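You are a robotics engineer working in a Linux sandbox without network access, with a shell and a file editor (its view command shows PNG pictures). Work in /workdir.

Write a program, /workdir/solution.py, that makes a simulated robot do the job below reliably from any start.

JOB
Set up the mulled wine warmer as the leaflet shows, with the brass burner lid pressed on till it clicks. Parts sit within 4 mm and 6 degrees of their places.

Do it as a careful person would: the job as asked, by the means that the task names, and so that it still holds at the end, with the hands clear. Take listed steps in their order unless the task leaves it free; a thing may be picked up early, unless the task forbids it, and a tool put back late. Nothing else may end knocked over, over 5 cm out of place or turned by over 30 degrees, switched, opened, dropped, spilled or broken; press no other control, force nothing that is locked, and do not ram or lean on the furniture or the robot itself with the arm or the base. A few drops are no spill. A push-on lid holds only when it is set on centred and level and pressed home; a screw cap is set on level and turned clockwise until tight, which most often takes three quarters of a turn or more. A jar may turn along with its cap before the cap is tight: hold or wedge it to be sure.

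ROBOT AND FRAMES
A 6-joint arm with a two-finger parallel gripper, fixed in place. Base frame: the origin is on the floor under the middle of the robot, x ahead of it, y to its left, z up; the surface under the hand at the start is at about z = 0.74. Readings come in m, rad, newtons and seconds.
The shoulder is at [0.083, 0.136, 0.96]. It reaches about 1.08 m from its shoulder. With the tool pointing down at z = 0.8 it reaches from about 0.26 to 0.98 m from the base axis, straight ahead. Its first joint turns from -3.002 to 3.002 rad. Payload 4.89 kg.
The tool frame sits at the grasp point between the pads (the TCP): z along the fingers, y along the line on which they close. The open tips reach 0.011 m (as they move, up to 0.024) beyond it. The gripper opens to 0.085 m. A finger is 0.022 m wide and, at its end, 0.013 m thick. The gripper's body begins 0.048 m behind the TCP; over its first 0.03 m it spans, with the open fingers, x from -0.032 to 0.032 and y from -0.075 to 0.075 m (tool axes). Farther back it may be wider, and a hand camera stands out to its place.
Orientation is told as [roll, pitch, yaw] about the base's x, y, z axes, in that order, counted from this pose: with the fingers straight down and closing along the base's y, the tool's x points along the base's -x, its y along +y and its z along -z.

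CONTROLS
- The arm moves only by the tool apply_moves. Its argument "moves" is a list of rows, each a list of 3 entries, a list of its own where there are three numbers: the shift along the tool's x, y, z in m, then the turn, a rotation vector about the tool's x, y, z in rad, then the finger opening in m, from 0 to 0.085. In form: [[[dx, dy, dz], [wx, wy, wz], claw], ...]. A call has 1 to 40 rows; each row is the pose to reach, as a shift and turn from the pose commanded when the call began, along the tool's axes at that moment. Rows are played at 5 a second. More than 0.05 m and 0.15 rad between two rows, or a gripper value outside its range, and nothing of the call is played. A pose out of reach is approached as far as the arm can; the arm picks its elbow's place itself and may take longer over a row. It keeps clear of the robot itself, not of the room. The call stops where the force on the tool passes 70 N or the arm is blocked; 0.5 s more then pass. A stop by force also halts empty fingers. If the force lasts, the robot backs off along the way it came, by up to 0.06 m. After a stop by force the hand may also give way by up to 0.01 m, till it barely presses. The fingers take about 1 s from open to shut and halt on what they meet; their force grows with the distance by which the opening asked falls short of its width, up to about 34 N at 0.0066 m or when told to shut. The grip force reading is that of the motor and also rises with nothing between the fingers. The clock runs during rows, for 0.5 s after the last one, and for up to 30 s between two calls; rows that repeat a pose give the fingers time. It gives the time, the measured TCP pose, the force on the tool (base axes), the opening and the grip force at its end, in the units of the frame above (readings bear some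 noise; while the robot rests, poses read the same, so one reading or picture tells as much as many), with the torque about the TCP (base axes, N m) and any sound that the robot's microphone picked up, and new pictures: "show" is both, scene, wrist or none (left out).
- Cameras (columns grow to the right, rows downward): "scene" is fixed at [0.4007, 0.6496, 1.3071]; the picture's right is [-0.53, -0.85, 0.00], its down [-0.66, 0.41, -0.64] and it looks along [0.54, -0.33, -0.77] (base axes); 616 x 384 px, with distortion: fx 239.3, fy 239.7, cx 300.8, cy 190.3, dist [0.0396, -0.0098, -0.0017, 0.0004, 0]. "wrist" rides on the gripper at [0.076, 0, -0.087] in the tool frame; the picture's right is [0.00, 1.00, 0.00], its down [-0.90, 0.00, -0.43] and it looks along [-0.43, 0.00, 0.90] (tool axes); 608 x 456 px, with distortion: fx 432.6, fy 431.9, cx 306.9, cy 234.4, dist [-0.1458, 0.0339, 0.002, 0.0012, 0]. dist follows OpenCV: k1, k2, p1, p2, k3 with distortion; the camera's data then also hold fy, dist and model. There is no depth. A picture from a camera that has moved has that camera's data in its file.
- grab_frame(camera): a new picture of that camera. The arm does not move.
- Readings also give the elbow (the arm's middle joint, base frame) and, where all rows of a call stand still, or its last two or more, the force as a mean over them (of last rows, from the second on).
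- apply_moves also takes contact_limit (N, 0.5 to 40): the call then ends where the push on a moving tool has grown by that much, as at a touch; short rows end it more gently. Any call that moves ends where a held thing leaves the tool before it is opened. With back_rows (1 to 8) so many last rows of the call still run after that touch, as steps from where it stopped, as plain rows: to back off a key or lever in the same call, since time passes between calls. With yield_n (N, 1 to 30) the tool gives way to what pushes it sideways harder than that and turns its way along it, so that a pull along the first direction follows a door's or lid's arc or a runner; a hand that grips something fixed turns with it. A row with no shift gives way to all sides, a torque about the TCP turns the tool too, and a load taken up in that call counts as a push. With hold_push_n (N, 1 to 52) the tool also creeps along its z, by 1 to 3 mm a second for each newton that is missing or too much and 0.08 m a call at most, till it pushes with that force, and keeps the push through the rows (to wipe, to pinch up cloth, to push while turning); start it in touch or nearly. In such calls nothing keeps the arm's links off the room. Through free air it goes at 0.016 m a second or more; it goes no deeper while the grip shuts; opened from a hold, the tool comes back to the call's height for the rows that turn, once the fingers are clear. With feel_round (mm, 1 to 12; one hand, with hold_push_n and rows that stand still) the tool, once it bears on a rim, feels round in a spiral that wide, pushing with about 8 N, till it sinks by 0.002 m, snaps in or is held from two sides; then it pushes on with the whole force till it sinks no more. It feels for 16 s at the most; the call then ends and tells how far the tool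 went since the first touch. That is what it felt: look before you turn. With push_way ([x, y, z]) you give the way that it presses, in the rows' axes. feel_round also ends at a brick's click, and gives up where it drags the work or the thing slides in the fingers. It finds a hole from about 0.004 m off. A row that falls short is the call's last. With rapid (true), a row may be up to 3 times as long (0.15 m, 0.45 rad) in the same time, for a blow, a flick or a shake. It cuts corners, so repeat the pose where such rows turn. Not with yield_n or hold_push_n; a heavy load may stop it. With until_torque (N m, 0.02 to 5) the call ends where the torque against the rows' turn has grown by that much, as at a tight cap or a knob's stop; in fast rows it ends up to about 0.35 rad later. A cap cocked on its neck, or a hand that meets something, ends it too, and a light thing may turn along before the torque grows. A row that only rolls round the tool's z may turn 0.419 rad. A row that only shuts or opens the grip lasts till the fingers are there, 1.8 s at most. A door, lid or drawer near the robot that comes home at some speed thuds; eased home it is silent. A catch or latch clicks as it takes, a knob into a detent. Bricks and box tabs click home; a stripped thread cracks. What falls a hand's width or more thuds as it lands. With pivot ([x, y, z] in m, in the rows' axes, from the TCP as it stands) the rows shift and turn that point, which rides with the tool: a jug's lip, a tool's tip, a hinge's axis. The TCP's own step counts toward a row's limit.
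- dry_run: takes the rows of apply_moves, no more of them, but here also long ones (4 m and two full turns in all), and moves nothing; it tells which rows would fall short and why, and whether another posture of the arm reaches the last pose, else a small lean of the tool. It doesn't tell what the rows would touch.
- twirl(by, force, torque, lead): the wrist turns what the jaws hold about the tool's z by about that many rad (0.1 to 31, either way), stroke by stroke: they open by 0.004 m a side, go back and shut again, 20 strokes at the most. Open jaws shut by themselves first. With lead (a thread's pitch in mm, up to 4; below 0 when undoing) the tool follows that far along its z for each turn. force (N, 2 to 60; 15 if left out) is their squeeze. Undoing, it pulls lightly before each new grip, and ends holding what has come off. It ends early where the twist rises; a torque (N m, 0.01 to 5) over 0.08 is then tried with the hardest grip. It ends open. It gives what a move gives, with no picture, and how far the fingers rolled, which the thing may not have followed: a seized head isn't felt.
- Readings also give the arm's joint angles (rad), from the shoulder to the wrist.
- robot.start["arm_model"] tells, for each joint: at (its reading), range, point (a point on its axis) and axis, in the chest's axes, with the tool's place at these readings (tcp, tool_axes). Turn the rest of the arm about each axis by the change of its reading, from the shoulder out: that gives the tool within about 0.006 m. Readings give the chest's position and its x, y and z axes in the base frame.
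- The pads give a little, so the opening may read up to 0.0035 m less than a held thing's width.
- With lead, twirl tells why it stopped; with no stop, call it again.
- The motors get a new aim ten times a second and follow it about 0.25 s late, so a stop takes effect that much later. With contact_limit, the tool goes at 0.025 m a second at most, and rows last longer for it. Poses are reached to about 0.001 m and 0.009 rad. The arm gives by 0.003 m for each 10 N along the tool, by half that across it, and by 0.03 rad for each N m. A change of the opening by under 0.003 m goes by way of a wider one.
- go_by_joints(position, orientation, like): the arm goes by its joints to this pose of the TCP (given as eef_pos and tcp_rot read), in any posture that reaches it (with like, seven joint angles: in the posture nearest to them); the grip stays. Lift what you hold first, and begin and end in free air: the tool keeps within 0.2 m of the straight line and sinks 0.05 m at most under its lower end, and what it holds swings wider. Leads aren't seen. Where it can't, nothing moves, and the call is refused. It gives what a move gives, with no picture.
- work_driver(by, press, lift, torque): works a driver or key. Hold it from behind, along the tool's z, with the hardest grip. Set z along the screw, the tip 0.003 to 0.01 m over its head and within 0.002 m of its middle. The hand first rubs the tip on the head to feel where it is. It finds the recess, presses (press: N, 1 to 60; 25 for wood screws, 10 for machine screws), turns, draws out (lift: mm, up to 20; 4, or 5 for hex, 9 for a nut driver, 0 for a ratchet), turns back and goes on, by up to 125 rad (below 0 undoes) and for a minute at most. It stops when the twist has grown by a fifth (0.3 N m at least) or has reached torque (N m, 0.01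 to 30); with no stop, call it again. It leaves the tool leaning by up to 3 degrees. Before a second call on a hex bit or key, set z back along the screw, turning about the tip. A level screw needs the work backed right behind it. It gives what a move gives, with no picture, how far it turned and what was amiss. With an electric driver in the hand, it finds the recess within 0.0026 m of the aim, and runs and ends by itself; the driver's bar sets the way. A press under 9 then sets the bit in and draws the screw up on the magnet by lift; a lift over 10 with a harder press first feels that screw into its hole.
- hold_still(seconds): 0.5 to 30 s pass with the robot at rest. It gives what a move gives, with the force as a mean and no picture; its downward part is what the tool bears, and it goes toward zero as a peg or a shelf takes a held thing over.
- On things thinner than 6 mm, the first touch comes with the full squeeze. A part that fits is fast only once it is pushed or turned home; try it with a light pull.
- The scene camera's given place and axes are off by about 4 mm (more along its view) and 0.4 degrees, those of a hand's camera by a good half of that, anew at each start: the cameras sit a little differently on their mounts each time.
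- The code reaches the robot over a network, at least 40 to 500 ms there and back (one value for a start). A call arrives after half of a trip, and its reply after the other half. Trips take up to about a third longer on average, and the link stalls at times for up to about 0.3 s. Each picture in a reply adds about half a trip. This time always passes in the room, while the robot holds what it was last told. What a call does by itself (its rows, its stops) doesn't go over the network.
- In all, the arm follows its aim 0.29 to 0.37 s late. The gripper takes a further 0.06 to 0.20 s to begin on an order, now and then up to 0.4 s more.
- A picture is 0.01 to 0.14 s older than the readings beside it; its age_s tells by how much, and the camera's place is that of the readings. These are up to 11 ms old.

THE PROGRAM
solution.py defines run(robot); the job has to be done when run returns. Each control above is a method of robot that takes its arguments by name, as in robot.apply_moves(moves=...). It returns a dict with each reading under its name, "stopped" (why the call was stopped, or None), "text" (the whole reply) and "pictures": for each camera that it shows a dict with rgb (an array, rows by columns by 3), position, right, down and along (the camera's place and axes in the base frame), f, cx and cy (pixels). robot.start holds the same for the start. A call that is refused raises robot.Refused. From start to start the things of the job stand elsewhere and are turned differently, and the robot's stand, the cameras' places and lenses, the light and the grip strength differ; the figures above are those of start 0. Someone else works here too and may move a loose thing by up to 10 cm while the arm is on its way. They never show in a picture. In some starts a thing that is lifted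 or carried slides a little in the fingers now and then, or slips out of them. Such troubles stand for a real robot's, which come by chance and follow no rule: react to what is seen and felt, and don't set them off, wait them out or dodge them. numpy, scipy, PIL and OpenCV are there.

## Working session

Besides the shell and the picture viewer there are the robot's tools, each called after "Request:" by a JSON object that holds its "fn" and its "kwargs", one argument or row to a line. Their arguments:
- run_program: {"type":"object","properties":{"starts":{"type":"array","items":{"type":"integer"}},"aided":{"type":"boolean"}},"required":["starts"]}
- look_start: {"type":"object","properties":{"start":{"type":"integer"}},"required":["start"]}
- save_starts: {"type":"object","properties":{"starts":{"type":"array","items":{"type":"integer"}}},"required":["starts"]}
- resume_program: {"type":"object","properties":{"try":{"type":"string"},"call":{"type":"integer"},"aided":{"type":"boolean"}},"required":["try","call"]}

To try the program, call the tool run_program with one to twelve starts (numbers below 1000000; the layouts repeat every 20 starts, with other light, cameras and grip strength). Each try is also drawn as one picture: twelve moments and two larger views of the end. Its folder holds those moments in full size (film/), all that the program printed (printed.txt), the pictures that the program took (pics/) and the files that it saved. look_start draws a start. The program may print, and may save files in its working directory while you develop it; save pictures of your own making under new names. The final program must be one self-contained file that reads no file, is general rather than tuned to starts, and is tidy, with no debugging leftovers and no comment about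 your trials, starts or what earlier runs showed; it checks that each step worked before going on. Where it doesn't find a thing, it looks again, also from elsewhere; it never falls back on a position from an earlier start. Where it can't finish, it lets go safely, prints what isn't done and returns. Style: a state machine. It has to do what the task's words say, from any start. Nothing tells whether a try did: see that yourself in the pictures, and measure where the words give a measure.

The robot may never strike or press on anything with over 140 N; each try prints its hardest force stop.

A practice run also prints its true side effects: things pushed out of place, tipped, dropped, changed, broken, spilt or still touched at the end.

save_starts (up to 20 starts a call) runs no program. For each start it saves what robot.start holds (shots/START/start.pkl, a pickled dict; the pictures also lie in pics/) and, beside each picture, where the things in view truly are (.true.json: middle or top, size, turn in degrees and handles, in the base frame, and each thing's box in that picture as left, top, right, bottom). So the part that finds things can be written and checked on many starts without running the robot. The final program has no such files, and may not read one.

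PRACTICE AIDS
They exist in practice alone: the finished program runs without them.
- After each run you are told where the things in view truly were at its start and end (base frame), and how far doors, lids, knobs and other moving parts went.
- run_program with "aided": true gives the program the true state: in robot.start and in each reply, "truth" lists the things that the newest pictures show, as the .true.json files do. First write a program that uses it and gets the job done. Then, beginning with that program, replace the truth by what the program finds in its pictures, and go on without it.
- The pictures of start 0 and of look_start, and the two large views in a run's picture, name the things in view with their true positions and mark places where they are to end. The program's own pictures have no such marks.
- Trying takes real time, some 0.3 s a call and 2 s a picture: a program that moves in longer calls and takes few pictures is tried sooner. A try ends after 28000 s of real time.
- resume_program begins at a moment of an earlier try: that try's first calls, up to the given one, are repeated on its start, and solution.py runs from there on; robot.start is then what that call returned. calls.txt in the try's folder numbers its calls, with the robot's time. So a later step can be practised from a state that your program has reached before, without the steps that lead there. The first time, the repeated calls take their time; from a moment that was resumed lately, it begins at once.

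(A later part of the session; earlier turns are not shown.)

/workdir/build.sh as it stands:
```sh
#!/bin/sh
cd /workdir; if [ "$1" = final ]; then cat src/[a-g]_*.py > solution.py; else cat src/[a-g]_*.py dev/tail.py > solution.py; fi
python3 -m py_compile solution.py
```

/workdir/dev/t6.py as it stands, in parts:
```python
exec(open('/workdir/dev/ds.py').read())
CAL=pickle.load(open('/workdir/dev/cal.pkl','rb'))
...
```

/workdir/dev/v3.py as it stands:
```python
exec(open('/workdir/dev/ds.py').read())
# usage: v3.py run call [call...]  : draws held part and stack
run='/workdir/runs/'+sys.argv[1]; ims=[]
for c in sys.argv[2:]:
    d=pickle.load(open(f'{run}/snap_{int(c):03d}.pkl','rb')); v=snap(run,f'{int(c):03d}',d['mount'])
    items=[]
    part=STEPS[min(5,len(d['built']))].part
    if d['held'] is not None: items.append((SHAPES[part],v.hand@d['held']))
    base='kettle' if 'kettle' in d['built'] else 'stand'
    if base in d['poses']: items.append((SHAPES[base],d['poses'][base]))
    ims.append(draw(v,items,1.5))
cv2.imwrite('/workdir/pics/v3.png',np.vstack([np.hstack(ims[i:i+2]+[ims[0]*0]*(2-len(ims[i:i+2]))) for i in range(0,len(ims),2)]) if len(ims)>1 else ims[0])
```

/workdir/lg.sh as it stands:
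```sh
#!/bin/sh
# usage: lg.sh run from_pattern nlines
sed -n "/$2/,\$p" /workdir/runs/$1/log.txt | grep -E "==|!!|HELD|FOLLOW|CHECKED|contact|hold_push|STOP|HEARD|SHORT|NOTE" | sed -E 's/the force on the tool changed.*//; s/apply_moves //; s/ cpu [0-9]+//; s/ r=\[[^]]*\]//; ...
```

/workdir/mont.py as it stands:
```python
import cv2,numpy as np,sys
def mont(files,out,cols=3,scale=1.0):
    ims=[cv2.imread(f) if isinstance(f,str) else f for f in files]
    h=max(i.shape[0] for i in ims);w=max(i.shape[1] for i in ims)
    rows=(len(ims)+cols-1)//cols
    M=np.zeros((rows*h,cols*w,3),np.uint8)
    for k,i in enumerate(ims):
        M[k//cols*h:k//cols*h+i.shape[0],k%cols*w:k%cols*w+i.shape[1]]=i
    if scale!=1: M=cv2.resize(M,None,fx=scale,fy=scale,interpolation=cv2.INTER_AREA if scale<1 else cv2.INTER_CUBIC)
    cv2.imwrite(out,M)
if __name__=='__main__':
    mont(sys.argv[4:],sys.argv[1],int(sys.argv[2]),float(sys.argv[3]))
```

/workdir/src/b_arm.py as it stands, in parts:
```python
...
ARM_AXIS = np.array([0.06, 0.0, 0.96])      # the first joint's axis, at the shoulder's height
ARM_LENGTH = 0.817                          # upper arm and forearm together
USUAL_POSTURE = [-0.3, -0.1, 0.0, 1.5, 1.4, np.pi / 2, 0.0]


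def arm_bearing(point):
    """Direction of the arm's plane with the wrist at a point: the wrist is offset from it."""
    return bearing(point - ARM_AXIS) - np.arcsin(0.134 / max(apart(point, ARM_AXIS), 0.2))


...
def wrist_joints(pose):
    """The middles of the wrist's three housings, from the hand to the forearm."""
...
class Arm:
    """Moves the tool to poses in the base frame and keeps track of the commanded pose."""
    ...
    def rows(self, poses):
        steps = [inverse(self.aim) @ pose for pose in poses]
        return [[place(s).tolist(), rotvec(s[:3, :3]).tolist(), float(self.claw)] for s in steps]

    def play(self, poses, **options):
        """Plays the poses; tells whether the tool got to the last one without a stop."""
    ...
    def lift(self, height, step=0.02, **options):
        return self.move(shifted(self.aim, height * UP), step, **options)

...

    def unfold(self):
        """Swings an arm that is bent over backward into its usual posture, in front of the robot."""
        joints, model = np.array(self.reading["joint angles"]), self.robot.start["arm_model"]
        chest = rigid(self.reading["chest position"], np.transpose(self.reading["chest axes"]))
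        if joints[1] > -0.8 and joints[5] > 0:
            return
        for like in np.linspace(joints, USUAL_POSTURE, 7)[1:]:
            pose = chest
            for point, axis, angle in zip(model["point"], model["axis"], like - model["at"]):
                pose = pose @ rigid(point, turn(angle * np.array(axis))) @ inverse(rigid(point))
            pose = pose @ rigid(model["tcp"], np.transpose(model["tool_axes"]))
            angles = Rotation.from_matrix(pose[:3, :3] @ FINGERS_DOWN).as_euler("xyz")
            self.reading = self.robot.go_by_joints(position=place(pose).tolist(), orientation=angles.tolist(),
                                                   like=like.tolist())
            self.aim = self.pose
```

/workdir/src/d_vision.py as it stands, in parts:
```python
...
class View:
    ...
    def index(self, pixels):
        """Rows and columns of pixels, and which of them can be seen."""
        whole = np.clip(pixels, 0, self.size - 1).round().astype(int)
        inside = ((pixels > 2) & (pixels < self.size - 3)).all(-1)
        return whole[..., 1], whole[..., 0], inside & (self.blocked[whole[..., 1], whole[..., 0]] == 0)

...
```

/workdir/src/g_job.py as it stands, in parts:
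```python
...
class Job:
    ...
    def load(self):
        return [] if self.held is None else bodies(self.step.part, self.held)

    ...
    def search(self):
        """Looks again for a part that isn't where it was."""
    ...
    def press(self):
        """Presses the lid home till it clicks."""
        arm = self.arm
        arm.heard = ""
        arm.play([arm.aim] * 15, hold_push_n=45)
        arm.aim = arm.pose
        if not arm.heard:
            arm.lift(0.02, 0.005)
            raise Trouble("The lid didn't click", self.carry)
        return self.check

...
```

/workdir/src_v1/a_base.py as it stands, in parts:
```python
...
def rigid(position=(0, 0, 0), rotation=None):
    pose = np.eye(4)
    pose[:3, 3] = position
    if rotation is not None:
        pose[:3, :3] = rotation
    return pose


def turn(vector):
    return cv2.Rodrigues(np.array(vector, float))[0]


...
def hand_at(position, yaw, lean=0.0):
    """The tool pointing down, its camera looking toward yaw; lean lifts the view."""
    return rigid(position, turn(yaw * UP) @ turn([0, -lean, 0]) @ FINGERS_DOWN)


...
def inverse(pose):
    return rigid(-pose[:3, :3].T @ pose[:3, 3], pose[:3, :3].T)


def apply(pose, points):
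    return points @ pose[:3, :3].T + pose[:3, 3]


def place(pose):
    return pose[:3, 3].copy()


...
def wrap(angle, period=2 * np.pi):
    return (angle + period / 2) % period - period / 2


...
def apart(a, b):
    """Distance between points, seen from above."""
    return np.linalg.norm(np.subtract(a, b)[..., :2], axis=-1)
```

Request:
{"fn": "run_program", "kwargs": {
  "starts": [25],
  "aided": true
}}

```text
start 25: the program ran to its end; ended at 10 s after 11 calls; force stops 0; side effects: none; picture: runs/014_start25/film.png
truly, at the start (base frame, m): iron warmer stand middle [0.291, -0.568, 0.825], turned -66.0 degrees; fuel cup middle [0.11, -0.388, 0.757], turned 154.0 degrees; copper kettle middle [0.56, -0.489, 0.784], turned -139.0 degrees; spice basket middle [0.099, -0.747, 0.769], turned 27.0 degrees; sugar cradle middle [0.025, -0.633, 0.748], turned 157.0 degrees; sugar loaf middle [-0.123, -0.765, 0.791], turned -18.0 degrees; brass burner lid middle [0.057, -0.504, 0.751], turned 77.0 degrees
truly, at the end (base frame, m): iron warmer stand middle [0.291, -0.568, 0.825], turned -66.0 degrees; fuel cup middle [0.11, -0.388, 0.757], turned 154.0 degrees; copper kettle middle [0.56, -0.489, 0.784], turned -139.0 degrees; spice basket middle [0.099, -0.747, 0.769], turned 27.0 degrees; sugar cradle middle [0.025, -0.633, 0.748], turned 157.0 degrees; sugar loaf middle [-0.123, -0.765, 0.791], turned -18.0 degrees; brass burner lid middle [0.057, -0.504, 0.751], turned 77.0 degrees
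NO [-0.3  -0.1   0.    1.5   1.4   1.57  0.  ] [ 0.52 -0.    1.21] [ 0.   0.  -0.3] it found no way there; nothing moved
NO [ 0.56 -0.84  0.    1.46  0.62  1.57  0.71] [-0.    0.12  1.32] [-0.    0.   -0.15] it found no way there; nothing moved
NO [ 0.84 -1.08  0.    1.44  0.37  1.57  0.94] [-0.13 -0.01  1.29] [-0.  -0.  -0.1] it found no way there; nothing moved
NO [ 0.99 -1.21  0.    1.43  0.23  1.57  1.07] [-0.17 -0.1   1.25] [-0.   -0.   -0.08] it found no way there; nothing moved
OK [ 1.25 -1.43  0.    1.42 -0.01  1.57  1.28] [-0.17 -0.27  1.17] [-0.1698, -0.2653, 1.1701] [1.248, -1.428, 0.0, 1.421, -0.01, 1.571, 1.278] 1.9 None
OK [ 1.42 -1.5   0.    1.3  -0.2   1.57  1.42] [-0.13 -0.38  1.13] [-0.1339, -0.3767, 1.1325] [1.417, -1.499, 0.0, 1.3, -0.201, 1.571, 1.419] 4.0 None
OK [ 1.42 -1.3   0.    1.1  -0.2   1.57  1.42] [-0.13 -0.36  1.22] [-0.1304, -0.3625, 1.216] [1.421, -1.3, 0.0, 1.101, -0.199, 1.571, 1.422] 6.0 None
NO [ 1.42 -1.    0.    0.9  -0.1   1.57  1.42] [-0.12 -0.27  1.34] [-0. -0. -0.] it found no way there; nothing moved
NO [ 1.42 -0.7   0.    0.8   0.1   1.57  1.42] [-0.09 -0.11  1.43] [-0. -0. -0.] it found no way there; nothing moved
NO [ 1.42 -0.4   0.    0.8   0.4   1.57  1.42] [-0.06  0.11  1.47] [-0. -0. -0.] it found no way there; nothing moved
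OK [ 1.42 -0.1   0.    1.1   1.    1.57  1.42] [-0.01  0.4   1.35] [-0.0139, 0.4024, 1.3525] [1.417, -0.101, 0.0, 1.101, 1.0, 1.567, 1.421] 10.1 None
```

```bash
cd /workdir && cat > dev/ed.py <<'E'
def sub(f,a,b,cnt=1):
    f='/workdir/'+f;s=open(f).read(); assert a in s,(f,a); open(f,'w').write(s.replace(a,b,cnt))
def between(f,a,b,new):
    f='/workdir/'+f;s=open(f).read(); i=s.index(a); j=s.index(b,i) if b else len(s); open(f,'w').write(s[:i]+new+s[j:])
A,B,C,D,E_,F,G=['src/'+n+'.py' for n in 'a_base b_arm c_shapes d_vision e_finder f_plan g_job'.split()]
T='dev/tail.py'
E
python3 - <<'E'
exec(open('/workdir/dev/ed.py').read())
sub(B,'''USUAL_POSTURE = [-0.3, -0.1, 0.0, 1.5, 1.4, np.pi / 2, 0.0]
''','')
between(B,'    def unfold(self):',None,'''    def unload(self):
        """Eases off a downward push."""
        for _ in range(6):
            push = self.reading["ft_force"][2]
            if push > 2.5:
                self.lift(0.00025 * push + 0.0005, 0.004)
            self.aim = self.pose

    def take_posture(self, base, shoulder, elbow):
        """Goes to these angles of the first three joints, with the fingers down."""
        like, model = [base, shoulder, 0.0, elbow, shoulder + elbow, np.pi / 2, 0.0], self.robot.start["arm_model"]
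        pose = rigid(self.reading["chest position"], np.transpose(self.reading["chest axes"]))
        for point, axis, angle in zip(model["point"], model["axis"], np.subtract(like, model["at"])):
            pose = pose @ rigid(point, turn(angle * np.array(axis))) @ inverse(rigid(point))
        self.reading = self.robot.go_by_joints(position=apply(pose, np.array(model["tcp"])).tolist(),
                                               orientation=[0.0, 0.0, wrap(base)], like=like)
        self.aim = self.pose

    def unfold(self):
        """Swings an arm that is bent over backward up, over and round to face its work."""
        base, shoulder = self.reading["joint angles"][:2]
        if shoulder < -0.8:
            facing = float(arm_bearing(place(self.pose)))
            self.take_posture(base, -1.3, 1.1)
            for angle in np.linspace(base, facing, 4):
                self.take_posture(float(angle), -0.1, 1.1)

''')
sub(G,'''        arm.play([arm.aim] * 15, hold_push_n=45)
        arm.aim = arm.pose
''','''        arm.play([arm.aim] * 15, hold_push_n=45)
        arm.unload()
''')
E
./build.sh
```

```text
(no output)
```

Request:
{"fn": "run_program", "kwargs": {
  "starts": [0,13,25],
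  "aided": true
}}

```text
start 0: the program ran to its end; ended at 283 s after 148 calls; force stops 0; side effects: ww basket is still touched; picture: runs/015_start0/film.png
truly, at the start (base frame, m): iron warmer stand middle [0.527, 0.148, 0.825], turned 91.0 degrees; fuel cup middle [0.633, -0.074, 0.757], turned 119.0 degrees; copper kettle middle [0.571, 0.544, 0.784], turned 140.0 degrees; spice basket middle [0.543, 0.0, 0.769], turned 68.0 degrees; sugar cradle middle [0.69, -0.226, 0.748], turned -43.0 degrees; sugar loaf middle [0.713, 0.119, 0.791], turned -86.0 degrees; brass burner lid middle [0.399, 0.03, 0.751], turned 148.0 degrees
truly, at the end (base frame, m): iron warmer stand middle [0.527, 0.148, 0.825], turned 91.0 degrees; fuel cup middle [0.526, 0.149, 0.767], turned 102.0 degrees; copper kettle middle [0.526, 0.148, 0.857], turned 91.0 degrees; spice basket middle [0.432, 0.029, 0.86], turned -1.0 degrees; sugar cradle middle [0.69, -0.226, 0.748], turned -43.0 degrees; sugar loaf middle [0.713, 0.119, 0.791], turned -86.0 degrees; brass burner lid middle [0.526, 0.149, 0.789], turned -156.0 degrees
The arm didn't get where it was sent.
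The arm didn't get where it was sent.
The arm didn't get where it was sent.
The arm didn't get where it was sent.
The arm didn't get where it was sent.
The arm didn't get where it was sent.
The arm didn't get where it was sent.
The arm didn't get where it was sent.
The arm didn't get where it was sent.
The arm didn't get where it was sent.
Not done: the spice basket in the kettle's ring; the sugar cradle across the kettle; the sugar loaf in the cradle.

start 13: the program ran to its end; ended at 467 s after 216 calls; force stops 0; side effects: none; picture: runs/015_start13/film.png
truly, at the start (base frame, m): iron warmer stand middle [0.546, -0.286, 0.825], turned 139.0 degrees; fuel cup middle [0.764, -0.372, 0.757], turned 25.0 degrees; copper kettle middle [1.011, -0.195, 0.784], turned -32.0 degrees; spice basket middle [0.438, -0.658, 0.769], turned 172.0 degrees; sugar cradle middle [0.647, -0.485, 0.748], turned -89.0 degrees; sugar loaf middle [0.39, -0.582, 0.791], turned -119.0 degrees; brass burner lid middle [0.359, -0.402, 0.751], turned -141.0 degrees
truly, at the end (base frame, m): iron warmer stand middle [0.546, -0.286, 0.825], turned 139.0 degrees; copper kettle middle [0.548, -0.286, 0.857], turned -41.0 degrees; spice basket middle [0.549, -0.286, 0.846], turned -143.0 degrees; sugar cradle middle [0.548, -0.288, 0.902], turned -41.0 degrees; sugar loaf middle [0.547, -0.289, 0.947], turned -88.0 degrees
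The stand isn't where it was.
The stand wasn't found.
The stand wasn't found.
The stand wasn't found.
The stand wasn't found.
The stand wasn't found.
The mulled wine warmer is set up.

start 25: the program ran to its end; ended at 40 s after 30 calls; force stops 0; side effects: none; picture: runs/015_start25/film.png
truly, at the start (base frame, m): iron warmer stand middle [0.291, -0.568, 0.825], turned -66.0 degrees; fuel cup middle [0.11, -0.388, 0.757], turned 154.0 degrees; copper kettle middle [0.56, -0.489, 0.784], turned -139.0 degrees; spice basket middle [0.099, -0.747, 0.769], turned 27.0 degrees; sugar cradle middle [0.025, -0.633, 0.748], turned 157.0 degrees; sugar loaf middle [-0.123, -0.765, 0.791], turned -18.0 degrees; brass burner lid middle [0.057, -0.504, 0.751], turned 77.0 degrees
truly, at the end (base frame, m): iron warmer stand middle [0.291, -0.568, 0.825], turned -66.0 degrees; fuel cup middle [0.11, -0.388, 0.757], turned 154.0 degrees; copper kettle middle [0.56, -0.489, 0.784], turned -139.0 degrees; spice basket middle [0.099, -0.747, 0.769], turned 27.0 degrees; sugar cradle middle [0.025, -0.633, 0.748], turned 157.0 degrees; sugar loaf middle [-0.123, -0.765, 0.791], turned -18.0 degrees; brass burner lid middle [0.057, -0.504, 0.751], turned 77.0 degrees
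it found no way there; nothing moved.
row 11 steps farther than a row can; nothing moved.
row 11 steps farther than a row can; nothing moved.
row 11 steps farther than a row can; nothing moved.
row 11 steps farther than a row can; nothing moved.
row 11 steps farther than a row can; nothing moved.
row 11 steps farther than a row can; nothing moved.
row 11 steps farther than a row can; nothing moved.
row 11 steps farther than a row can; nothing moved.
Not done: the fuel cup in the stand's ring; the burner lid pressed onto the cup; the kettle in the forks; the spice basket in the kettle's ring; the sugar cradle across the kettle; the sugar loaf in the cradle.
```

```bash
cd /workdir; cat runs/015_start25/log.txt | head -12| cut -c1-220; grep -m2 SHORT runs/015_start0/log.txt | cut -c1-400; ./lg.sh 015_start13 "== grasp kettle" 100 | grep -v "== reloc\|== app\|== grasp\|== carry\|'contact_limit': 5}"
```

```text
   #1 go_by_joints n=0 {'position': [-0.13045415757389828, -0.36301753003399206, 1.2159467790144474], 'orientation': [0.0, 0.0, 1.4210000000000003], 'like': [1.421, -1.3, 0.0, 1.1, -0.19999999999999996, 1.570796326794896
   #2 go_by_joints n=0 {'position': [-0.014704873220185433, 0.40301214613427705, 1.3527551369081425], 'orientation': [0.0, 0.0, 1.4210000000000003], 'like': [1.421, -0.1, 0.0, 1.1, 1.0, 1.5707963267948966, 0.0]} t=6.5 p=
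   #3 go_by_joints n=0 {'position': [0.422301060489092, 0.19148728120256953, 1.3527551369081425], 'orientation': [0.0, 0.0, 0.15290170036303863], 'like': [0.1529017003630384, -0.1, 0.0, 1.1, 1.0, 1.5707963267948966, 0.0]
   #4 go_by_joints n=0 {'position': [0.35068033218270755, -0.2889440512678172, 1.3527902146453896], 'orientation': [0.0, 0.0, -1.115196599273923], 'like': [-1.1151965992739232, -0.1, 0.0, 1.1, 1.0, 1.5707963267948966, 0.
== back_off cup call 4 cpu 1
   #5 apply_moves n=7 {'contact_limit': 15} t=14.9 p=[0.3508, -0.289, 1.4176] r=[-0.004, 0.002, -1.114] F=[-0.1, 0.6, 0.1] op=0.0852   
== survey cup call 5 cpu 1
      settle stand 1 1.00 [ 287.4 -567.9  740. ] yaw -65.2 tilt 0.0
      settle stand 1 1.00 [ 287.4 -567.9  740. ] yaw -65.2 tilt 0.0
== back_off cup call 6 cpu 2
   #7 apply_moves n=7 {'contact_limit': 15} t=20.2 p=[0.3315, -0.2691, 1.4827] r=[-0.004, 0.002, -1.114] F=[-1.0, 0.5, 0.0] op=0.0852   
== survey cup call 7 cpu 2
   #129 apply_moves n=12  t=239.8 p=[0.4356, 0.0201, 0.8598] r=[-0.003, -0.599, 0.639] F=[0.4, -0.4, 0.1] op=0.0402   SHORT m can: row 10 (row 10: the arm would meet the robot's body; short by 0.013 m and 0.105 rad) joints allow a turn about the tool's z of: [4.363, -1.571] chest position: [-0.0001, -0.0001, 0.9601] chest axes: [[1.0, 0.0, 0.0], [0.0, 1.0, 0.0], [0.0, 0.0, 1.0]]
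   #131 apply_moves n=3  t=241.0 p=[0.4356, 0.0201, 0.8598] r=[-0.003, -0.599, 0.639] F=[0.5, -0.5, -0.2] op=0.0402   SHORT arm can: row 1 (row 1: the arm would meet the robot's body; short by 0.024 m and 0.0 rad) joints allow a turn about the tool's z of: [4.363, -1.571] chest position: [-0.0001, -0.0001, 0.9601] chest axes: [[1.0, 0.0, 0.0], [0.0, 1.0, 0.0], [0.0, 0.0, 1.0]]
 HELD kettle NEW [ 18.7 -58.2 73. ] world [ 993.6 -200.6 804.6] yaw -31.7 tilt 0.7 TRUE [0.993, -0.199] foot 0.803 yaw -32 tilt 0
 HELD kettle NEW [ 19.1 -58.2 72.9] world [ 520.6 -190.4 933.2] yaw -40.6 tilt 0.6 TRUE [0.521, -0.189] foot 0.932 yaw -40 tilt 0
!! TROUBLE The stand isn't where it was
 HELD kettle NEW [ 19.2 -57. 73.1] world [ 474.6 -261.6 1045.9] yaw -130.5 tilt 16.3 TRUE [0.475, -0.274] foot 1.01 yaw -133 tilt 16
 HELD kettle NEW [ 18.5 -57.8 73.1] world [ 488.5 -319.4 1046.1] yaw -70.9 tilt 16.8 TRUE [0.5, -0.325] foot 1.009 yaw -73 tilt 17
 HELD kettle NEW [ 18.5 -57.8 73.8] world [ 547.2 -337.1 1045.3] yaw -10.5 tilt 17.2 TRUE [0.558, -0.329] foot 1.008 yaw -13 tilt 17
!! TROUBLE The stand wasn't found
 HELD kettle NEW [ 18.9 -57.3 73.2] world [ 473.6 -261. 1045.2] yaw -130.7 tilt 16.1 TRUE [0.474, -0.274] foot 1.009 yaw -133 tilt 16
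 HELD kettle NEW [ 18.3 -57.6 73. ] world [ 489.9 -320.3 1046.1] yaw -70.7 tilt 16.4 TRUE [0.502, -0.325] foot 1.01 yaw -73 tilt 16
 HELD kettle NEW [ 18.3 -57.9 73.7] world [ 547.4 -337.2 1045.7] yaw -10.5 tilt 16.9 TRUE [0.558, -0.329] foot 1.009 yaw -13 tilt 17
!! TROUBLE The stand wasn't found
 HELD kettle NEW [ 18.4 -57.2 73.6] world [ 473.6 -261.7 1045.2] yaw -130.5 tilt 15.6 TRUE [0.475, -0.274] foot 1.011 yaw -132 tilt 15
 HELD kettle NEW [ 17.4 -57.4 73.4] world [ 490. -320.2 1044.9] yaw -70.9 tilt 15.8 TRUE [0.501, -0.325] foot 1.01 yaw -73 tilt 16
 HELD kettle NEW [ 17.8 -57.9 74. ] world [ 548.6 -336.7 1044.1] yaw -10.3 tilt 16.2 TRUE [0.559, -0.329] foot 1.009 yaw -13 tilt 16
!! TROUBLE The stand wasn't found
 HELD kettle NEW [ 17.9 -57.2 73.8] world [ 473.8 -263.3 1045.3] yaw -130.6 tilt 15.1 TRUE [0.475, -0.275] foot 1.011 yaw -132 tilt 15
 HELD kettle NEW [ 17.1 -57.7 73.5] world [ 490.3 -321.3 1046. ] yaw -70.9 tilt 15.3 TRUE [0.501, -0.326] foot 1.012 yaw -73 tilt 15
 HELD kettle NEW [ 17.4 -58. 74.3] world [ 548.4 -335.7 1044.2] yaw -10.4 tilt 15.7 TRUE [0.558, -0.328] foot 1.01 yaw -12 tilt 15
!! TROUBLE The stand wasn't found
 HELD kettle NEW [ 16.8 -57.5 73.7] world [ 473.9 -263.4 1044.3] yaw -130.4 tilt 14.6 TRUE [0.475, -0.275] foot 1.012 yaw -132 tilt 14
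 HELD kettle NEW [ 16.9 -57.9 73.9] world [ 490.4 -320.5 1045.1] yaw -70.6 tilt 14.8 TRUE [0.501, -0.325] foot 1.012 yaw -72 tilt 15
 HELD kettle NEW [ 17. -58. 74.3] world [ 548.7 -336.2 1044.7] yaw -10.7 tilt 15.3 TRUE [0.558, -0.329] foot 1.012 yaw -13 tilt 15
!! TROUBLE The stand wasn't found
 HELD kettle NEW [ 16.5 -57.4 74.2] world [ 474.1 -264.2 1044.3] yaw -130.4 tilt 14 TRUE [0.475, -0.275] foot 1.013 yaw -132 tilt 14
 HELD kettle NEW [ 15.9 -58.1 73.9] world [ 490.7 -321.8 1045.3] yaw -70.6 tilt 14.6 TRUE [0.501, -0.326] foot 1.013 yaw -72 tilt 14
 HELD kettle NEW [ 16.2 -57.9 74.6] world [ 549.1 -335.7 1045.6] yaw -10.3 tilt 15.1 TRUE [0.558, -0.328] foot 1.013 yaw -12 tilt 15
== seat kettle call 122
 HELD kettle NEW [ 15.7 -58.3 74.4] world [ 546. -287.1 843.3] yaw -40.9 tilt 0.3 TRUE [0.546, -0.286] foot 0.842 yaw -41 tilt 0
 #128 n=30 {'contact_limit': 6.0} t=319.7 p=[0.5412, -0.2291, 0.8898] F=[-0.7, -0.6, -3.3] op=0.0057 STOP stopped in row 28: 
== check kettle call 128
 CHECKED kettle [ 547.9 -285.9 813. ] yaw -40.7 tilt 0 TRUE [0.547, -0.286] foot 0.813 yaw -41 tilt 0
 FOLLOW basket True [ 438. -658.6 740. ] yaw -10.2 tilt 0 TRUE [0.438, -0.658] foot 0.74 yaw 172 tilt 0
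 FOLLOW basket True [ 437.9 -658.6 740. ] yaw -10.5 tilt 0 TRUE [0.438, -0.658] foot 0.74 yaw 172 tilt 0
 HELD basket NEW [-0.1 1.5 68.8] world [ 438.9 -658.5 799.8] yaw -10.6 tilt 1.9 TRUE [0.438, -0.658] foot 0.805 yaw 172 tilt 0
 HELD basket NEW [-12.4 1.2 70.4] world [ 589.5 -239.2 937.4] yaw 27.2 tilt 8.6 TRUE [0.58, -0.229] foot 0.943 yaw -151 tilt 2
== seat basket call 147
 HELD basket NEW [ 1.9 0.8 62.2] world [ 538.4 -276.6 840.7] yaw 33.8 tilt 7.5 TRUE [0.542, -0.279] foot 0.836 yaw -143 tilt 7
 #152 n=16 {'contact_limit': 3.5} t=361.5 p=[0.5486, -0.287, 0.8858] F=[0.1, 0.1, 0.2] op=0.0396 STOP stopped in row 7: 
 HELD basket same [ 1.9 0.8 62.2] world [ 548.8 -285.4 828.3] yaw 34.5 tilt 0.4 TRUE [0.549, -0.287] foot 0.826 yaw -143 tilt 0
 #160 n=16 {'contact_limit': 3.5} t=371.6 p=[0.5497, -0.2858, 0.8811] F=[-0.7, -0.2, 0.0] op=0.0396 STOP stopped in row 11: 
== check basket call 160
 CHECKED basket [ 549.5 -286. 817. ] yaw 35 tilt 0 TRUE [0.549, -0.286] foot 0.817 yaw -143 tilt 0
 FOLLOW cradle True [ 646.9 -485. 740. ] yaw -88.1 tilt 0 TRUE [0.647, -0.485] foot 0.74 yaw -89 tilt 0
 FOLLOW cradle True [ 647.2 -485. 740. ] yaw -88.6 tilt 0 TRUE [0.647, -0.485] foot 0.74 yaw -89 tilt 0
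 HELD cradle same [ 0.4 0. 24.9] world [ 646.3 -483.5 804.2] yaw -88.6 tilt 0 TRUE [0.647, -0.483] foot 0.804 yaw -89 tilt 0
 HELD cradle same [ 0.4 0. 24.9] world [ 585.3 -234.5 1013. ] yaw -40.7 tilt 0.4 TRUE [0.585, -0.235] foot 1.012 yaw -41 tilt 0
== seat cradle call 178
 HELD cradle same [ 0.4 0. 24.9] world [ 546.6 -285.8 918.4] yaw -40.7 tilt 0 TRUE [0.546, -0.286] foot 0.918 yaw -41 tilt 0
 #185 n=25 {'contact_limit': 3.5} t=413.9 p=[0.5481, -0.2884, 0.918] F=[-0.8, -0.7, 0.3] op=0.0543 STOP stopped in row 21: 
== check cradle call 185
 CHECKED cradle [ 548.3 -288. 893. ] yaw -40.9 tilt 0 TRUE [0.548, -0.288] foot 0.893 yaw -41 tilt 0
 FOLLOW loaf True [ 390.6 -581.5 740. ] yaw 4.2 tilt 0 TRUE [0.39, -0.582] foot 0.74 yaw -119 tilt 0
 FOLLOW loaf True [ 390.5 -581.6 740. ] yaw 3.2 tilt 0 TRUE [0.39, -0.582] foot 0.74 yaw -119 tilt 0
 HELD loaf same [-0. 0.3 71.1] world [ 390.2 -582.7 804.4] yaw 3.2 tilt 0 TRUE [0.39, -0.583] foot 0.804 yaw -119 tilt 0
 HELD loaf same [-0. 0.3 71.1] world [ 573.6 -229.1 1016.8] yaw 34.4 tilt 0.1 TRUE [0.573, -0.229] foot 1.017 yaw -88 tilt 0
== seat loaf call 204
 HELD loaf same [-0. 0.3 71.1] world [ 548.4 -287.4 917.5] yaw 34.4 tilt 0.1 TRUE [0.548, -0.287] foot 0.918 yaw -88 tilt 0
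 #211 n=22 {'contact_limit': 3.5} t=458.1 p=[0.5474, -0.2884, 0.9673] F=[0.2, -0.2, -0.5] op=0.0394 STOP stopped in row 19: 
== check loaf call 211
 CHECKED loaf [ 547.8 -288.3 896. ] yaw 31.8 tilt 0 TRUE [0.547, -0.289] foot 0.896 yaw -88 tilt 0
== finish loaf call 215
```

```bash
cd /workdir && grep -A3 "== carry kettle" runs/015_start13/log.txt | cut -c1-150 | head -5; grep "settle stand" runs/015_start13/log.txt | sed -n 8,16p; grep -n "look" runs/015_start13/log.txt | sed 's/.*#//; s/ look//' | tr '\n' ' '; python3 dev/v3.py 015_start13 86 88 124 145
```

```text
== carry kettle call 84 cpu 26
   #85 apply_moves n=19  t=161.3 p=[0.5137, -0.1325, 1.0085] r=[0.0, -0.295, 0.068] F=[0.4, -0.7, -3.7] op=0.0057   
   #86 look
      settle kettle 1 0.81 [ 520.6 -190.4  933.2] yaw -40.6 tilt 0.6
      settle stand 1 0.20 [ 531.4 -272.2  740. ] yaw -39.8 tilt 0.0
      settle stand 1 0.27 [ 518.9 -258.   740. ] yaw 49.3 tilt 0.0
      settle stand 1 0.23 [ 513.4 -260.9  740. ] yaw 45.0 tilt 0.0
      settle stand 1 0.13 [ 454.1 -222.7  740. ] yaw -24.3 tilt 0.0
      settle stand 1 0.09 [ 473.4 -225.2  740. ] yaw -37.9 tilt 0.0
      settle stand 1 0.42 [ 546.9 -286.8  740. ] yaw -40.8 tilt 0.0
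      settle stand 1 0.29 [ 538.3 -298.   740. ] yaw -50.5 tilt 0.0
      settle stand 1 0.23 [ 512.5 -257.1  740. ] yaw -41.0 tilt 0.0
      settle stand 1 0.17 [ 483.8 -298.7  740. ] yaw 49.2 tilt 0.0
3 5 7 9 11 13 15 17 19 25 28 30 33 43 45 47 53 56 58 61 72 74 76 81 84 86 88 90 92 94 96 98 100 102 104 106 108 110 112 114 116 118 120 122 125 132 134 136 142 145 147 150 154 164 166 168 173 176 178 181 189 191 193 199 202 204 207 215 Traceback (most recent call last):
  File "/workdir/dev/v3.py", line 5, in <module>
    d=pickle.load(open(f'{run}/snap_{int(c):03d}.pkl','rb')); v=snap(run,f'{int(c):03d}',d['mount'])
                  ~~~~^^^^^^^^^^^^^^^^^^^^^^^^^^^^^^^^^^^^^
FileNotFoundError: [Errno 2] No such file or directory: '/workdir/runs/015_start13/snap_124.pkl'
```

View /workdir/pics/v3.png

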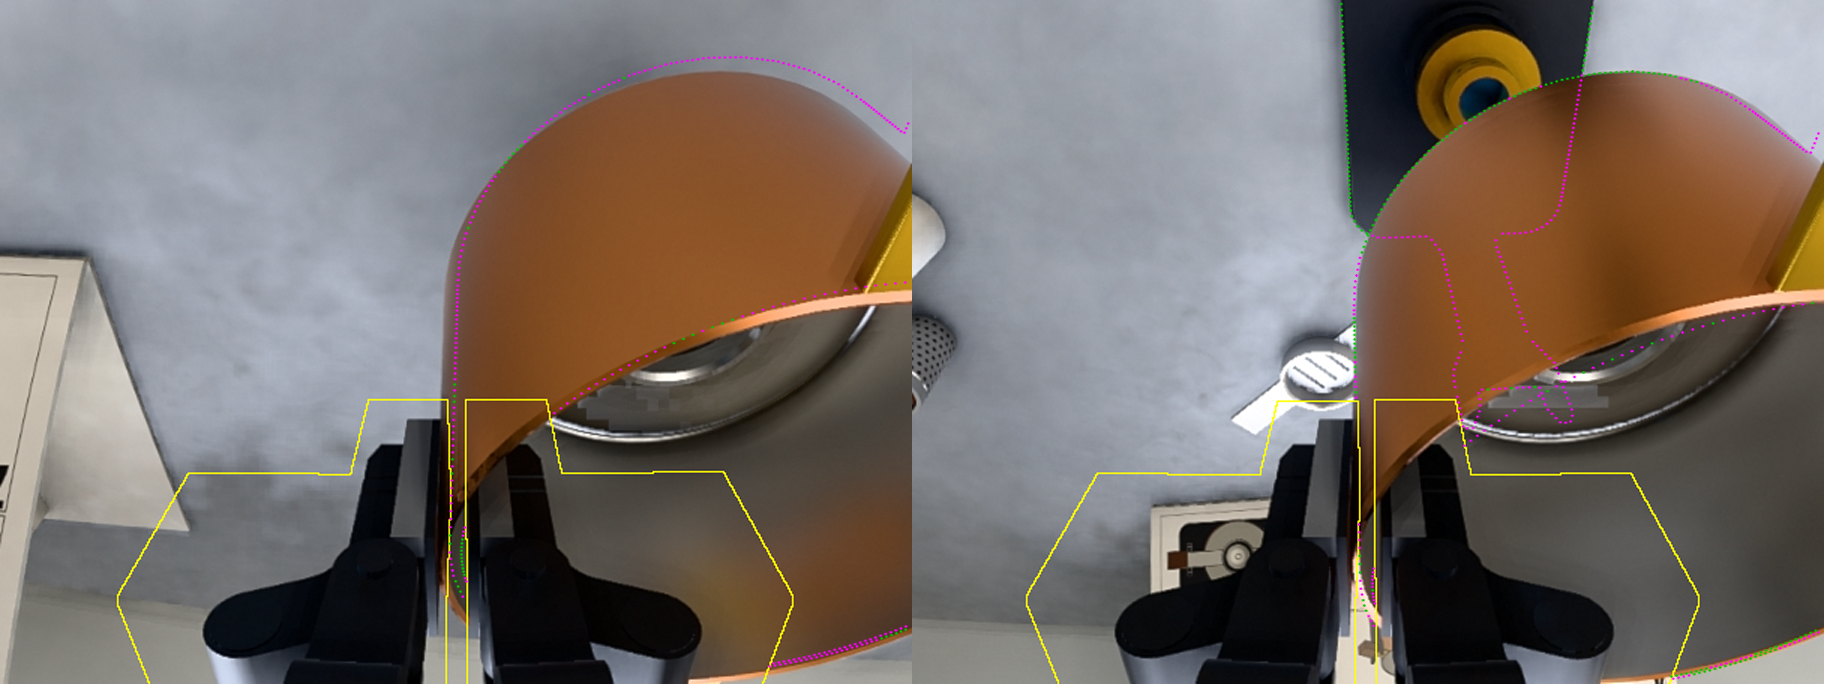

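```bash
cd /workdir && sed -i 's/draw(v,items,1.5)/draw(v,items,1.25)/' dev/v3.py && python3 dev/v3.py 015_start13 86 125 142 145
```

```text
(no output)
```

View /workdir/pics/v3.png

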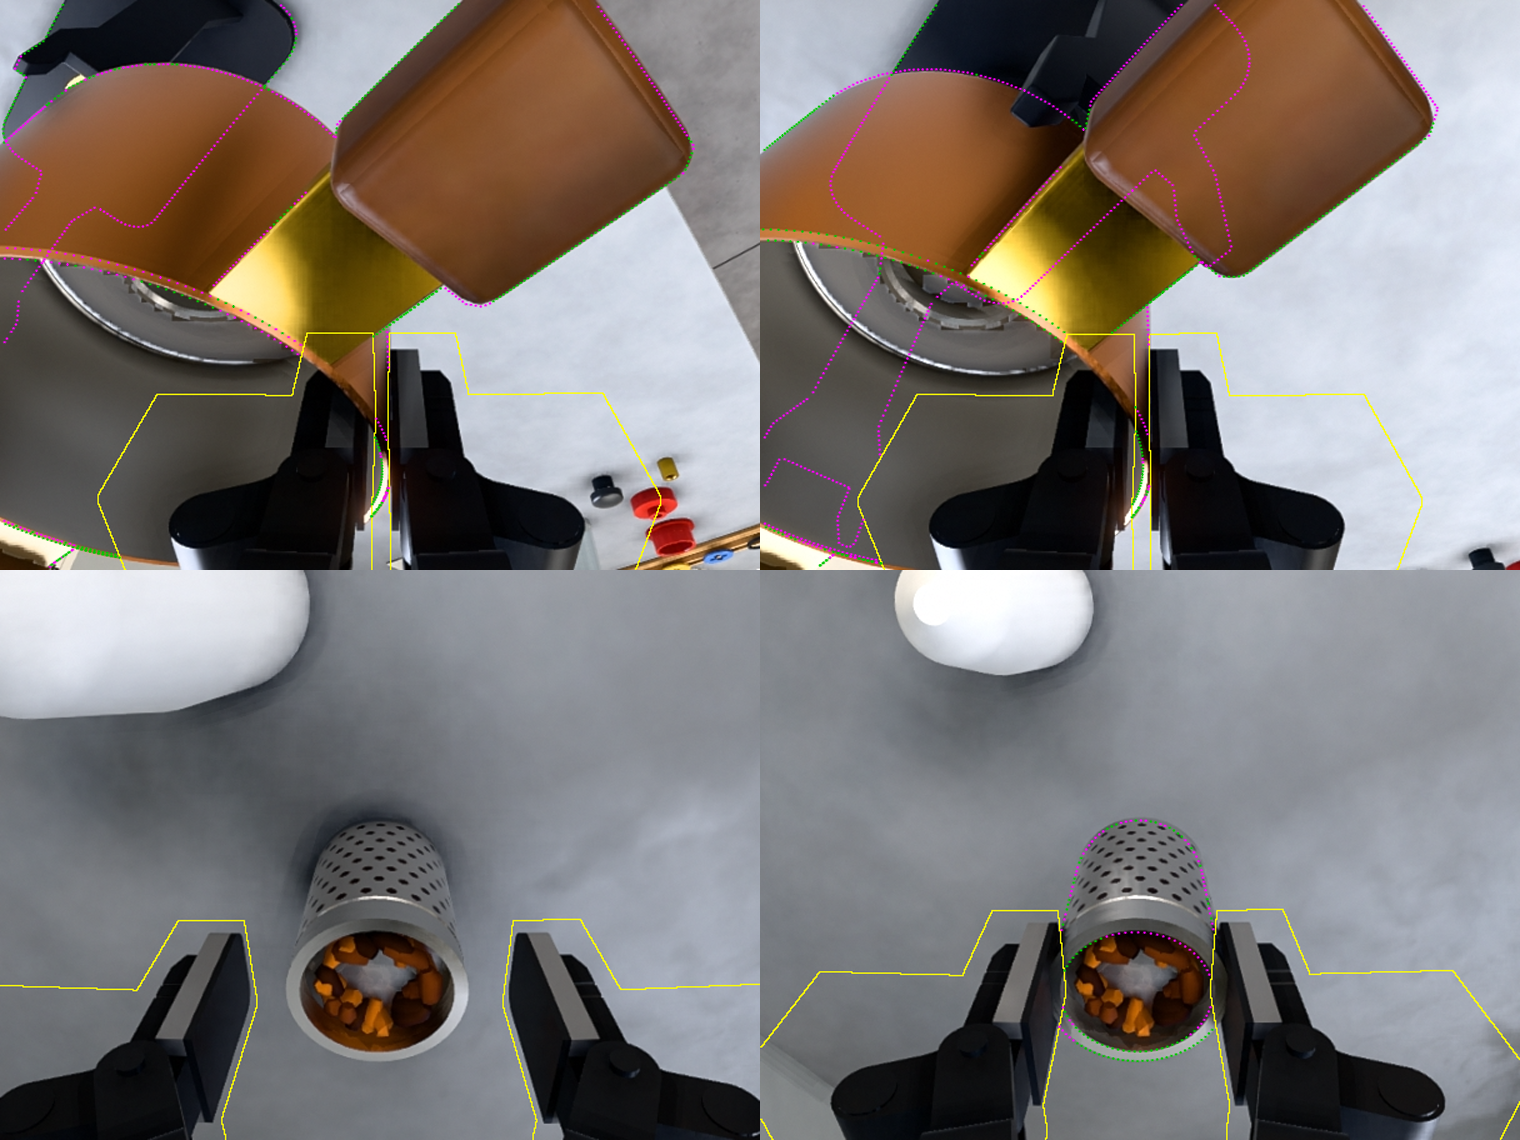

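```bash
cd /workdir && cat src/a_base.py src/b_arm.py > solution.py && cat >> solution.py <<'E'
import re,pickle
def run(robot):
    arm=Arm(robot);res={}
    for z in (0.78,0.87,1.0):
      for lean in (0,.3,.6,.85,-.3,-.6,-.85):
        for rel in (0,45,90,135,170,-45,-90,-135):
            rs=np.arange(.62,.19,-.015)
            poses=[hand_at([r+.06,0,z],np.radians(rel)+arm_bearing(np.array([r+.06,0,z])),lean) for r in rs]
            mid=hand_at([.6,0,1.],np.radians(rel)/2,0)
            try:o=robot.dry_run(moves=arm.rows([mid]+poses))
            except robot.Refused as e: print(e);continue
            res[z,lean,rel]=o['text']
    pickle.dump(res,open('dry.pkl','wb'));print(list(o));print(res[.87,.6,45][:900]);print(res[1.,-.3,0][:400])
    print(robot.dry_run(moves=arm.rows([hand_at([.6,0,1],0)])))
E
```

```text
(no output)
```

Request:
{"fn": "run_program", "kwargs": {
  "starts": [0],
  "aided": true
}}

```text
start 0: the program ran to its end; ended at 12 s after 169 calls; force stops 0; side effects: none; picture: runs/016_start0/film.png
truly, at the start (base frame, m): iron warmer stand middle [0.527, 0.148, 0.825], turned 91.0 degrees; fuel cup middle [0.633, -0.074, 0.757], turned 119.0 degrees; copper kettle middle [0.571, 0.544, 0.784], turned 140.0 degrees; spice basket middle [0.543, 0.0, 0.769], turned 68.0 degrees; sugar cradle middle [0.69, -0.226, 0.748], turned -43.0 degrees; sugar loaf middle [0.713, 0.119, 0.791], turned -86.0 degrees; brass burner lid middle [0.399, 0.03, 0.751], turned 148.0 degrees
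truly, at the end (base frame, m): iron warmer stand middle [0.527, 0.148, 0.825], turned 91.0 degrees; fuel cup middle [0.633, -0.074, 0.757], turned 119.0 degrees; copper kettle middle [0.571, 0.544, 0.784], turned 140.0 degrees; spice basket middle [0.543, 0.0, 0.769], turned 68.0 degrees; sugar cradle middle [0.69, -0.226, 0.748], turned -43.0 degrees; sugar loaf middle [0.713, 0.119, 0.791], turned -86.0 degrees; brass burner lid middle [0.399, 0.03, 0.751], turned 148.0 degrees
['stopped', 'text', 'would fall short', 'truth', 'pictures']
would fall short: row 18, 19, 20, 21, 22, 23, 24, 25, 26, 27, 28, 29, 30 (row 18: the arm would meet the robot's body; short by 0.009 m and 0.0 rad; no clear posture reaches the last pose from here)
every row is in reach
{'stopped': None, 'text': 'every row is in reach', 'every row is in reach': '', 'truth': [{'name': 'iron warmer stand', 'centre': [0.527, 0.148, 0.825], 'size': [0.2, 0.12, 0.17], 'yaw': 91.0, 'tilt': 0, 'foot_top_z': [0.74, 0.91]}, {'name': 'fuel cup', 'centre': [0.633, -0.074, 0.757], 'size': [0.048, 0.048, 0.034], 'yaw': 119.0, 'tilt': 0, 'foot_top_z': [0.74, 0.774]}, {'name': 'copper kettle', 'centre': [0.571, 0.544, 0.784], 'size': [0.24, 0.12, 0.089], 'yaw': 140.0, 'tilt': 0, 'foot_top_z': [0.74, 0.829]}, {'name': 'spice basket', 'centre': [0.543, 0.0, 0.769], 'size': [0.04, 0.04, 0.058], 'yaw': 68.0, 'tilt': 0, 'foot_top_z': [0.74, 0.798]}, {'name': 'sugar cradle', 'centre': [0.69, -0.226, 0.748], 'size': [0.171, 0.055, 0.017], 'yaw': -43.0, 'tilt': 0, 'foot_top_z': [0.74, 0.757]}, {'name': 'sugar loaf', 'centre': [0.713, 0.119, 0.791], 'size': [0.046, 0.046, 0.102], 'yaw': -86.0, 'tilt': 0, 'foot_top_z': [0.74, 0.842]}, {'name': 'brass burner lid', 'centre': [0.399, 0.03, 0.751], 'size': [0.055, 0.055, 0.022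], 'yaw': 148.0, 'tilt': 0, 'foot_top_z': [0.74, 0.762]}], 'pictures': {}}
```

```bash
cd /workdir && python3 - <<'E'
exec(open('/workdir/dev/ds.py').read())
import re
res=pickle.load(open('runs/016_start0/dry.pkl','rb'));rs=np.arange(.62,.19,-.015)
for z in (0.78,0.87,1.0):
  for lean in (0,.3,.6,.85,-.3,-.6,-.85):
    line=f'{z} {lean:5}: '
    for rel in (0,45,90,135,170,-45,-90,-135):
        t=res[z,lean,rel];m=re.search(r'\(row (\d+): (.{22})',t)
        if not m: line+=' ----------- ';continue
        k=int(m[1])-2;r=rs[max(k,0)];p=hand_at([r+.06,0,z],np.radians(rel)+arm_bearing(np.array([r+.06,0,z])),lean);w=wrist_joints(p)
        line+=f" {r*100:.0f}{'b' if 'meet' in m[2] else 'j' if 'joint' in m[2] else '?'}({apart(w[0],ARM_AXIS)*100:.0f},{apart(w[1],ARM_AXIS)*100:.0f},{np.linalg.norm(w[2]-ARM_AXIS)*100:.0f})"
    print(line)
print(res[.78,.85,0]);print(res[.78,-.85,0])
E
```

```text
0.78     0:  27b(27,19,15) 27b(27,19,15) 27b(27,19,15) 27b(27,19,15) 27b(27,19,15) 27b(27,19,15) 27b(27,19,15) 27b(27,19,15)
0.78   0.3:  35b(29,21,16) 35b(29,20,16) 30b(28,20,16) 24b(27,19,16) 21b(27,19,16) 29b(28,20,15) 23b(28,20,16) 20b(27,19,16)
0.78   0.6:  38b(26,19,14) 39b(28,20,15) 30b(27,20,15) 20b(25,18,14) -----------  29b(28,20,15) -----------  ----------- 
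0.78  0.85:  42b(26,21,18) 41b(26,18,13) 29b(26,20,15) -----------  23j(38,32,29) 27b(29,20,16) -----------  ----------- 
0.78  -0.3:  20b(26,18,15) 20b(27,19,16) 23b(28,20,16) 29b(28,20,15) 33b(28,20,15) 24b(27,19,16) 30b(28,20,16) 35b(29,20,16)
0.78  -0.6:  -----------  -----------  -----------  29b(28,20,15) 36b(26,19,14) 20b(25,18,14) 30b(27,20,15) 39b(28,20,15)
0.78 -0.85:  -----------  -----------  -----------  27b(29,20,16) 39b(25,20,17) -----------  29b(26,20,15) 41b(26,18,13)
0.87     0:  21b(21,15,17) -----------  20b(20,14,16) -----------  -----------  -----------  20b(20,14,16) ----------- 
0.87   0.3:  30b(24,17,15) 30b(24,17,16) 23b(20,14,16) 20b(22,15,18) -----------  23b(23,16,15) -----------  ----------- 
0.87   0.6:  38b(26,19,15) 38b(26,19,15) 26b(22,16,17) 20b(25,18,21) -----------  26b(26,19,16) -----------  ----------- 
0.87  0.85:  41b(25,19,14) 42b(27,20,15) 26b(23,17,17) 20b(28,22,23) 23j(38,32,32) 26b(28,20,16) -----------  ----------- 
0.87  -0.3:  -----------  -----------  -----------  23b(23,16,15) 29b(24,17,15) 20b(22,15,18) 23b(20,14,16) 30b(24,17,16)
0.87  -0.6:  -----------  -----------  -----------  26b(26,19,16) 36b(26,19,15) 20b(25,18,21) 26b(22,16,17) 38b(26,19,15)
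0.87 -0.85:  -----------  -----------  -----------  26b(28,20,16) 39b(25,20,15) 20b(28,22,23) 26b(23,17,17) 42b(27,20,15)
1.0     0:  -----------  -----------  -----------  -----------  -----------  -----------  -----------  ----------- 
1.0   0.3:  -----------  21b(14,10,25) 23b(20,14,29) 20b(22,15,31) -----------  -----------  -----------  ----------- 
1.0   0.6:  21b(14,9,19) 27b(15,10,22) 24b(21,15,29) 21b(27,20,33) -----------  -----------  -----------  ----------- 
1.0  0.85:  36b(21,16,15) 30b(15,10,19) 26b(23,17,29) 21b(30,24,34) 23j(38,32,40) -----------  -----------  ----------- 
1.0  -0.3:  -----------  -----------  -----------  -----------  -----------  20b(22,15,31) 23b(20,14,29) 21b(14,10,25)
1.0  -0.6:  -----------  -----------  -----------  -----------  -----------  21b(27,20,33) 24b(21,15,29) 26?(13,9,22)
1.0 -0.85:  -----------  -----------  -----------  -----------  33b(21,16,16) 21b(30,24,34) 26b(23,17,29) 29b(13,9,19)
would fall short: row 15, 16, 17, 18, 19, 20, 21, 22, 23, 24, 25, 26, 27, 28, 29, 30 (row 15: the arm would meet the robot's body; short by 0.009 m and 0.0 rad; no clear posture reaches the last pose from here; it does with the tool turned by [-0.122, 0.122, -0.192] rad about the base axes)
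every row is in reach
```

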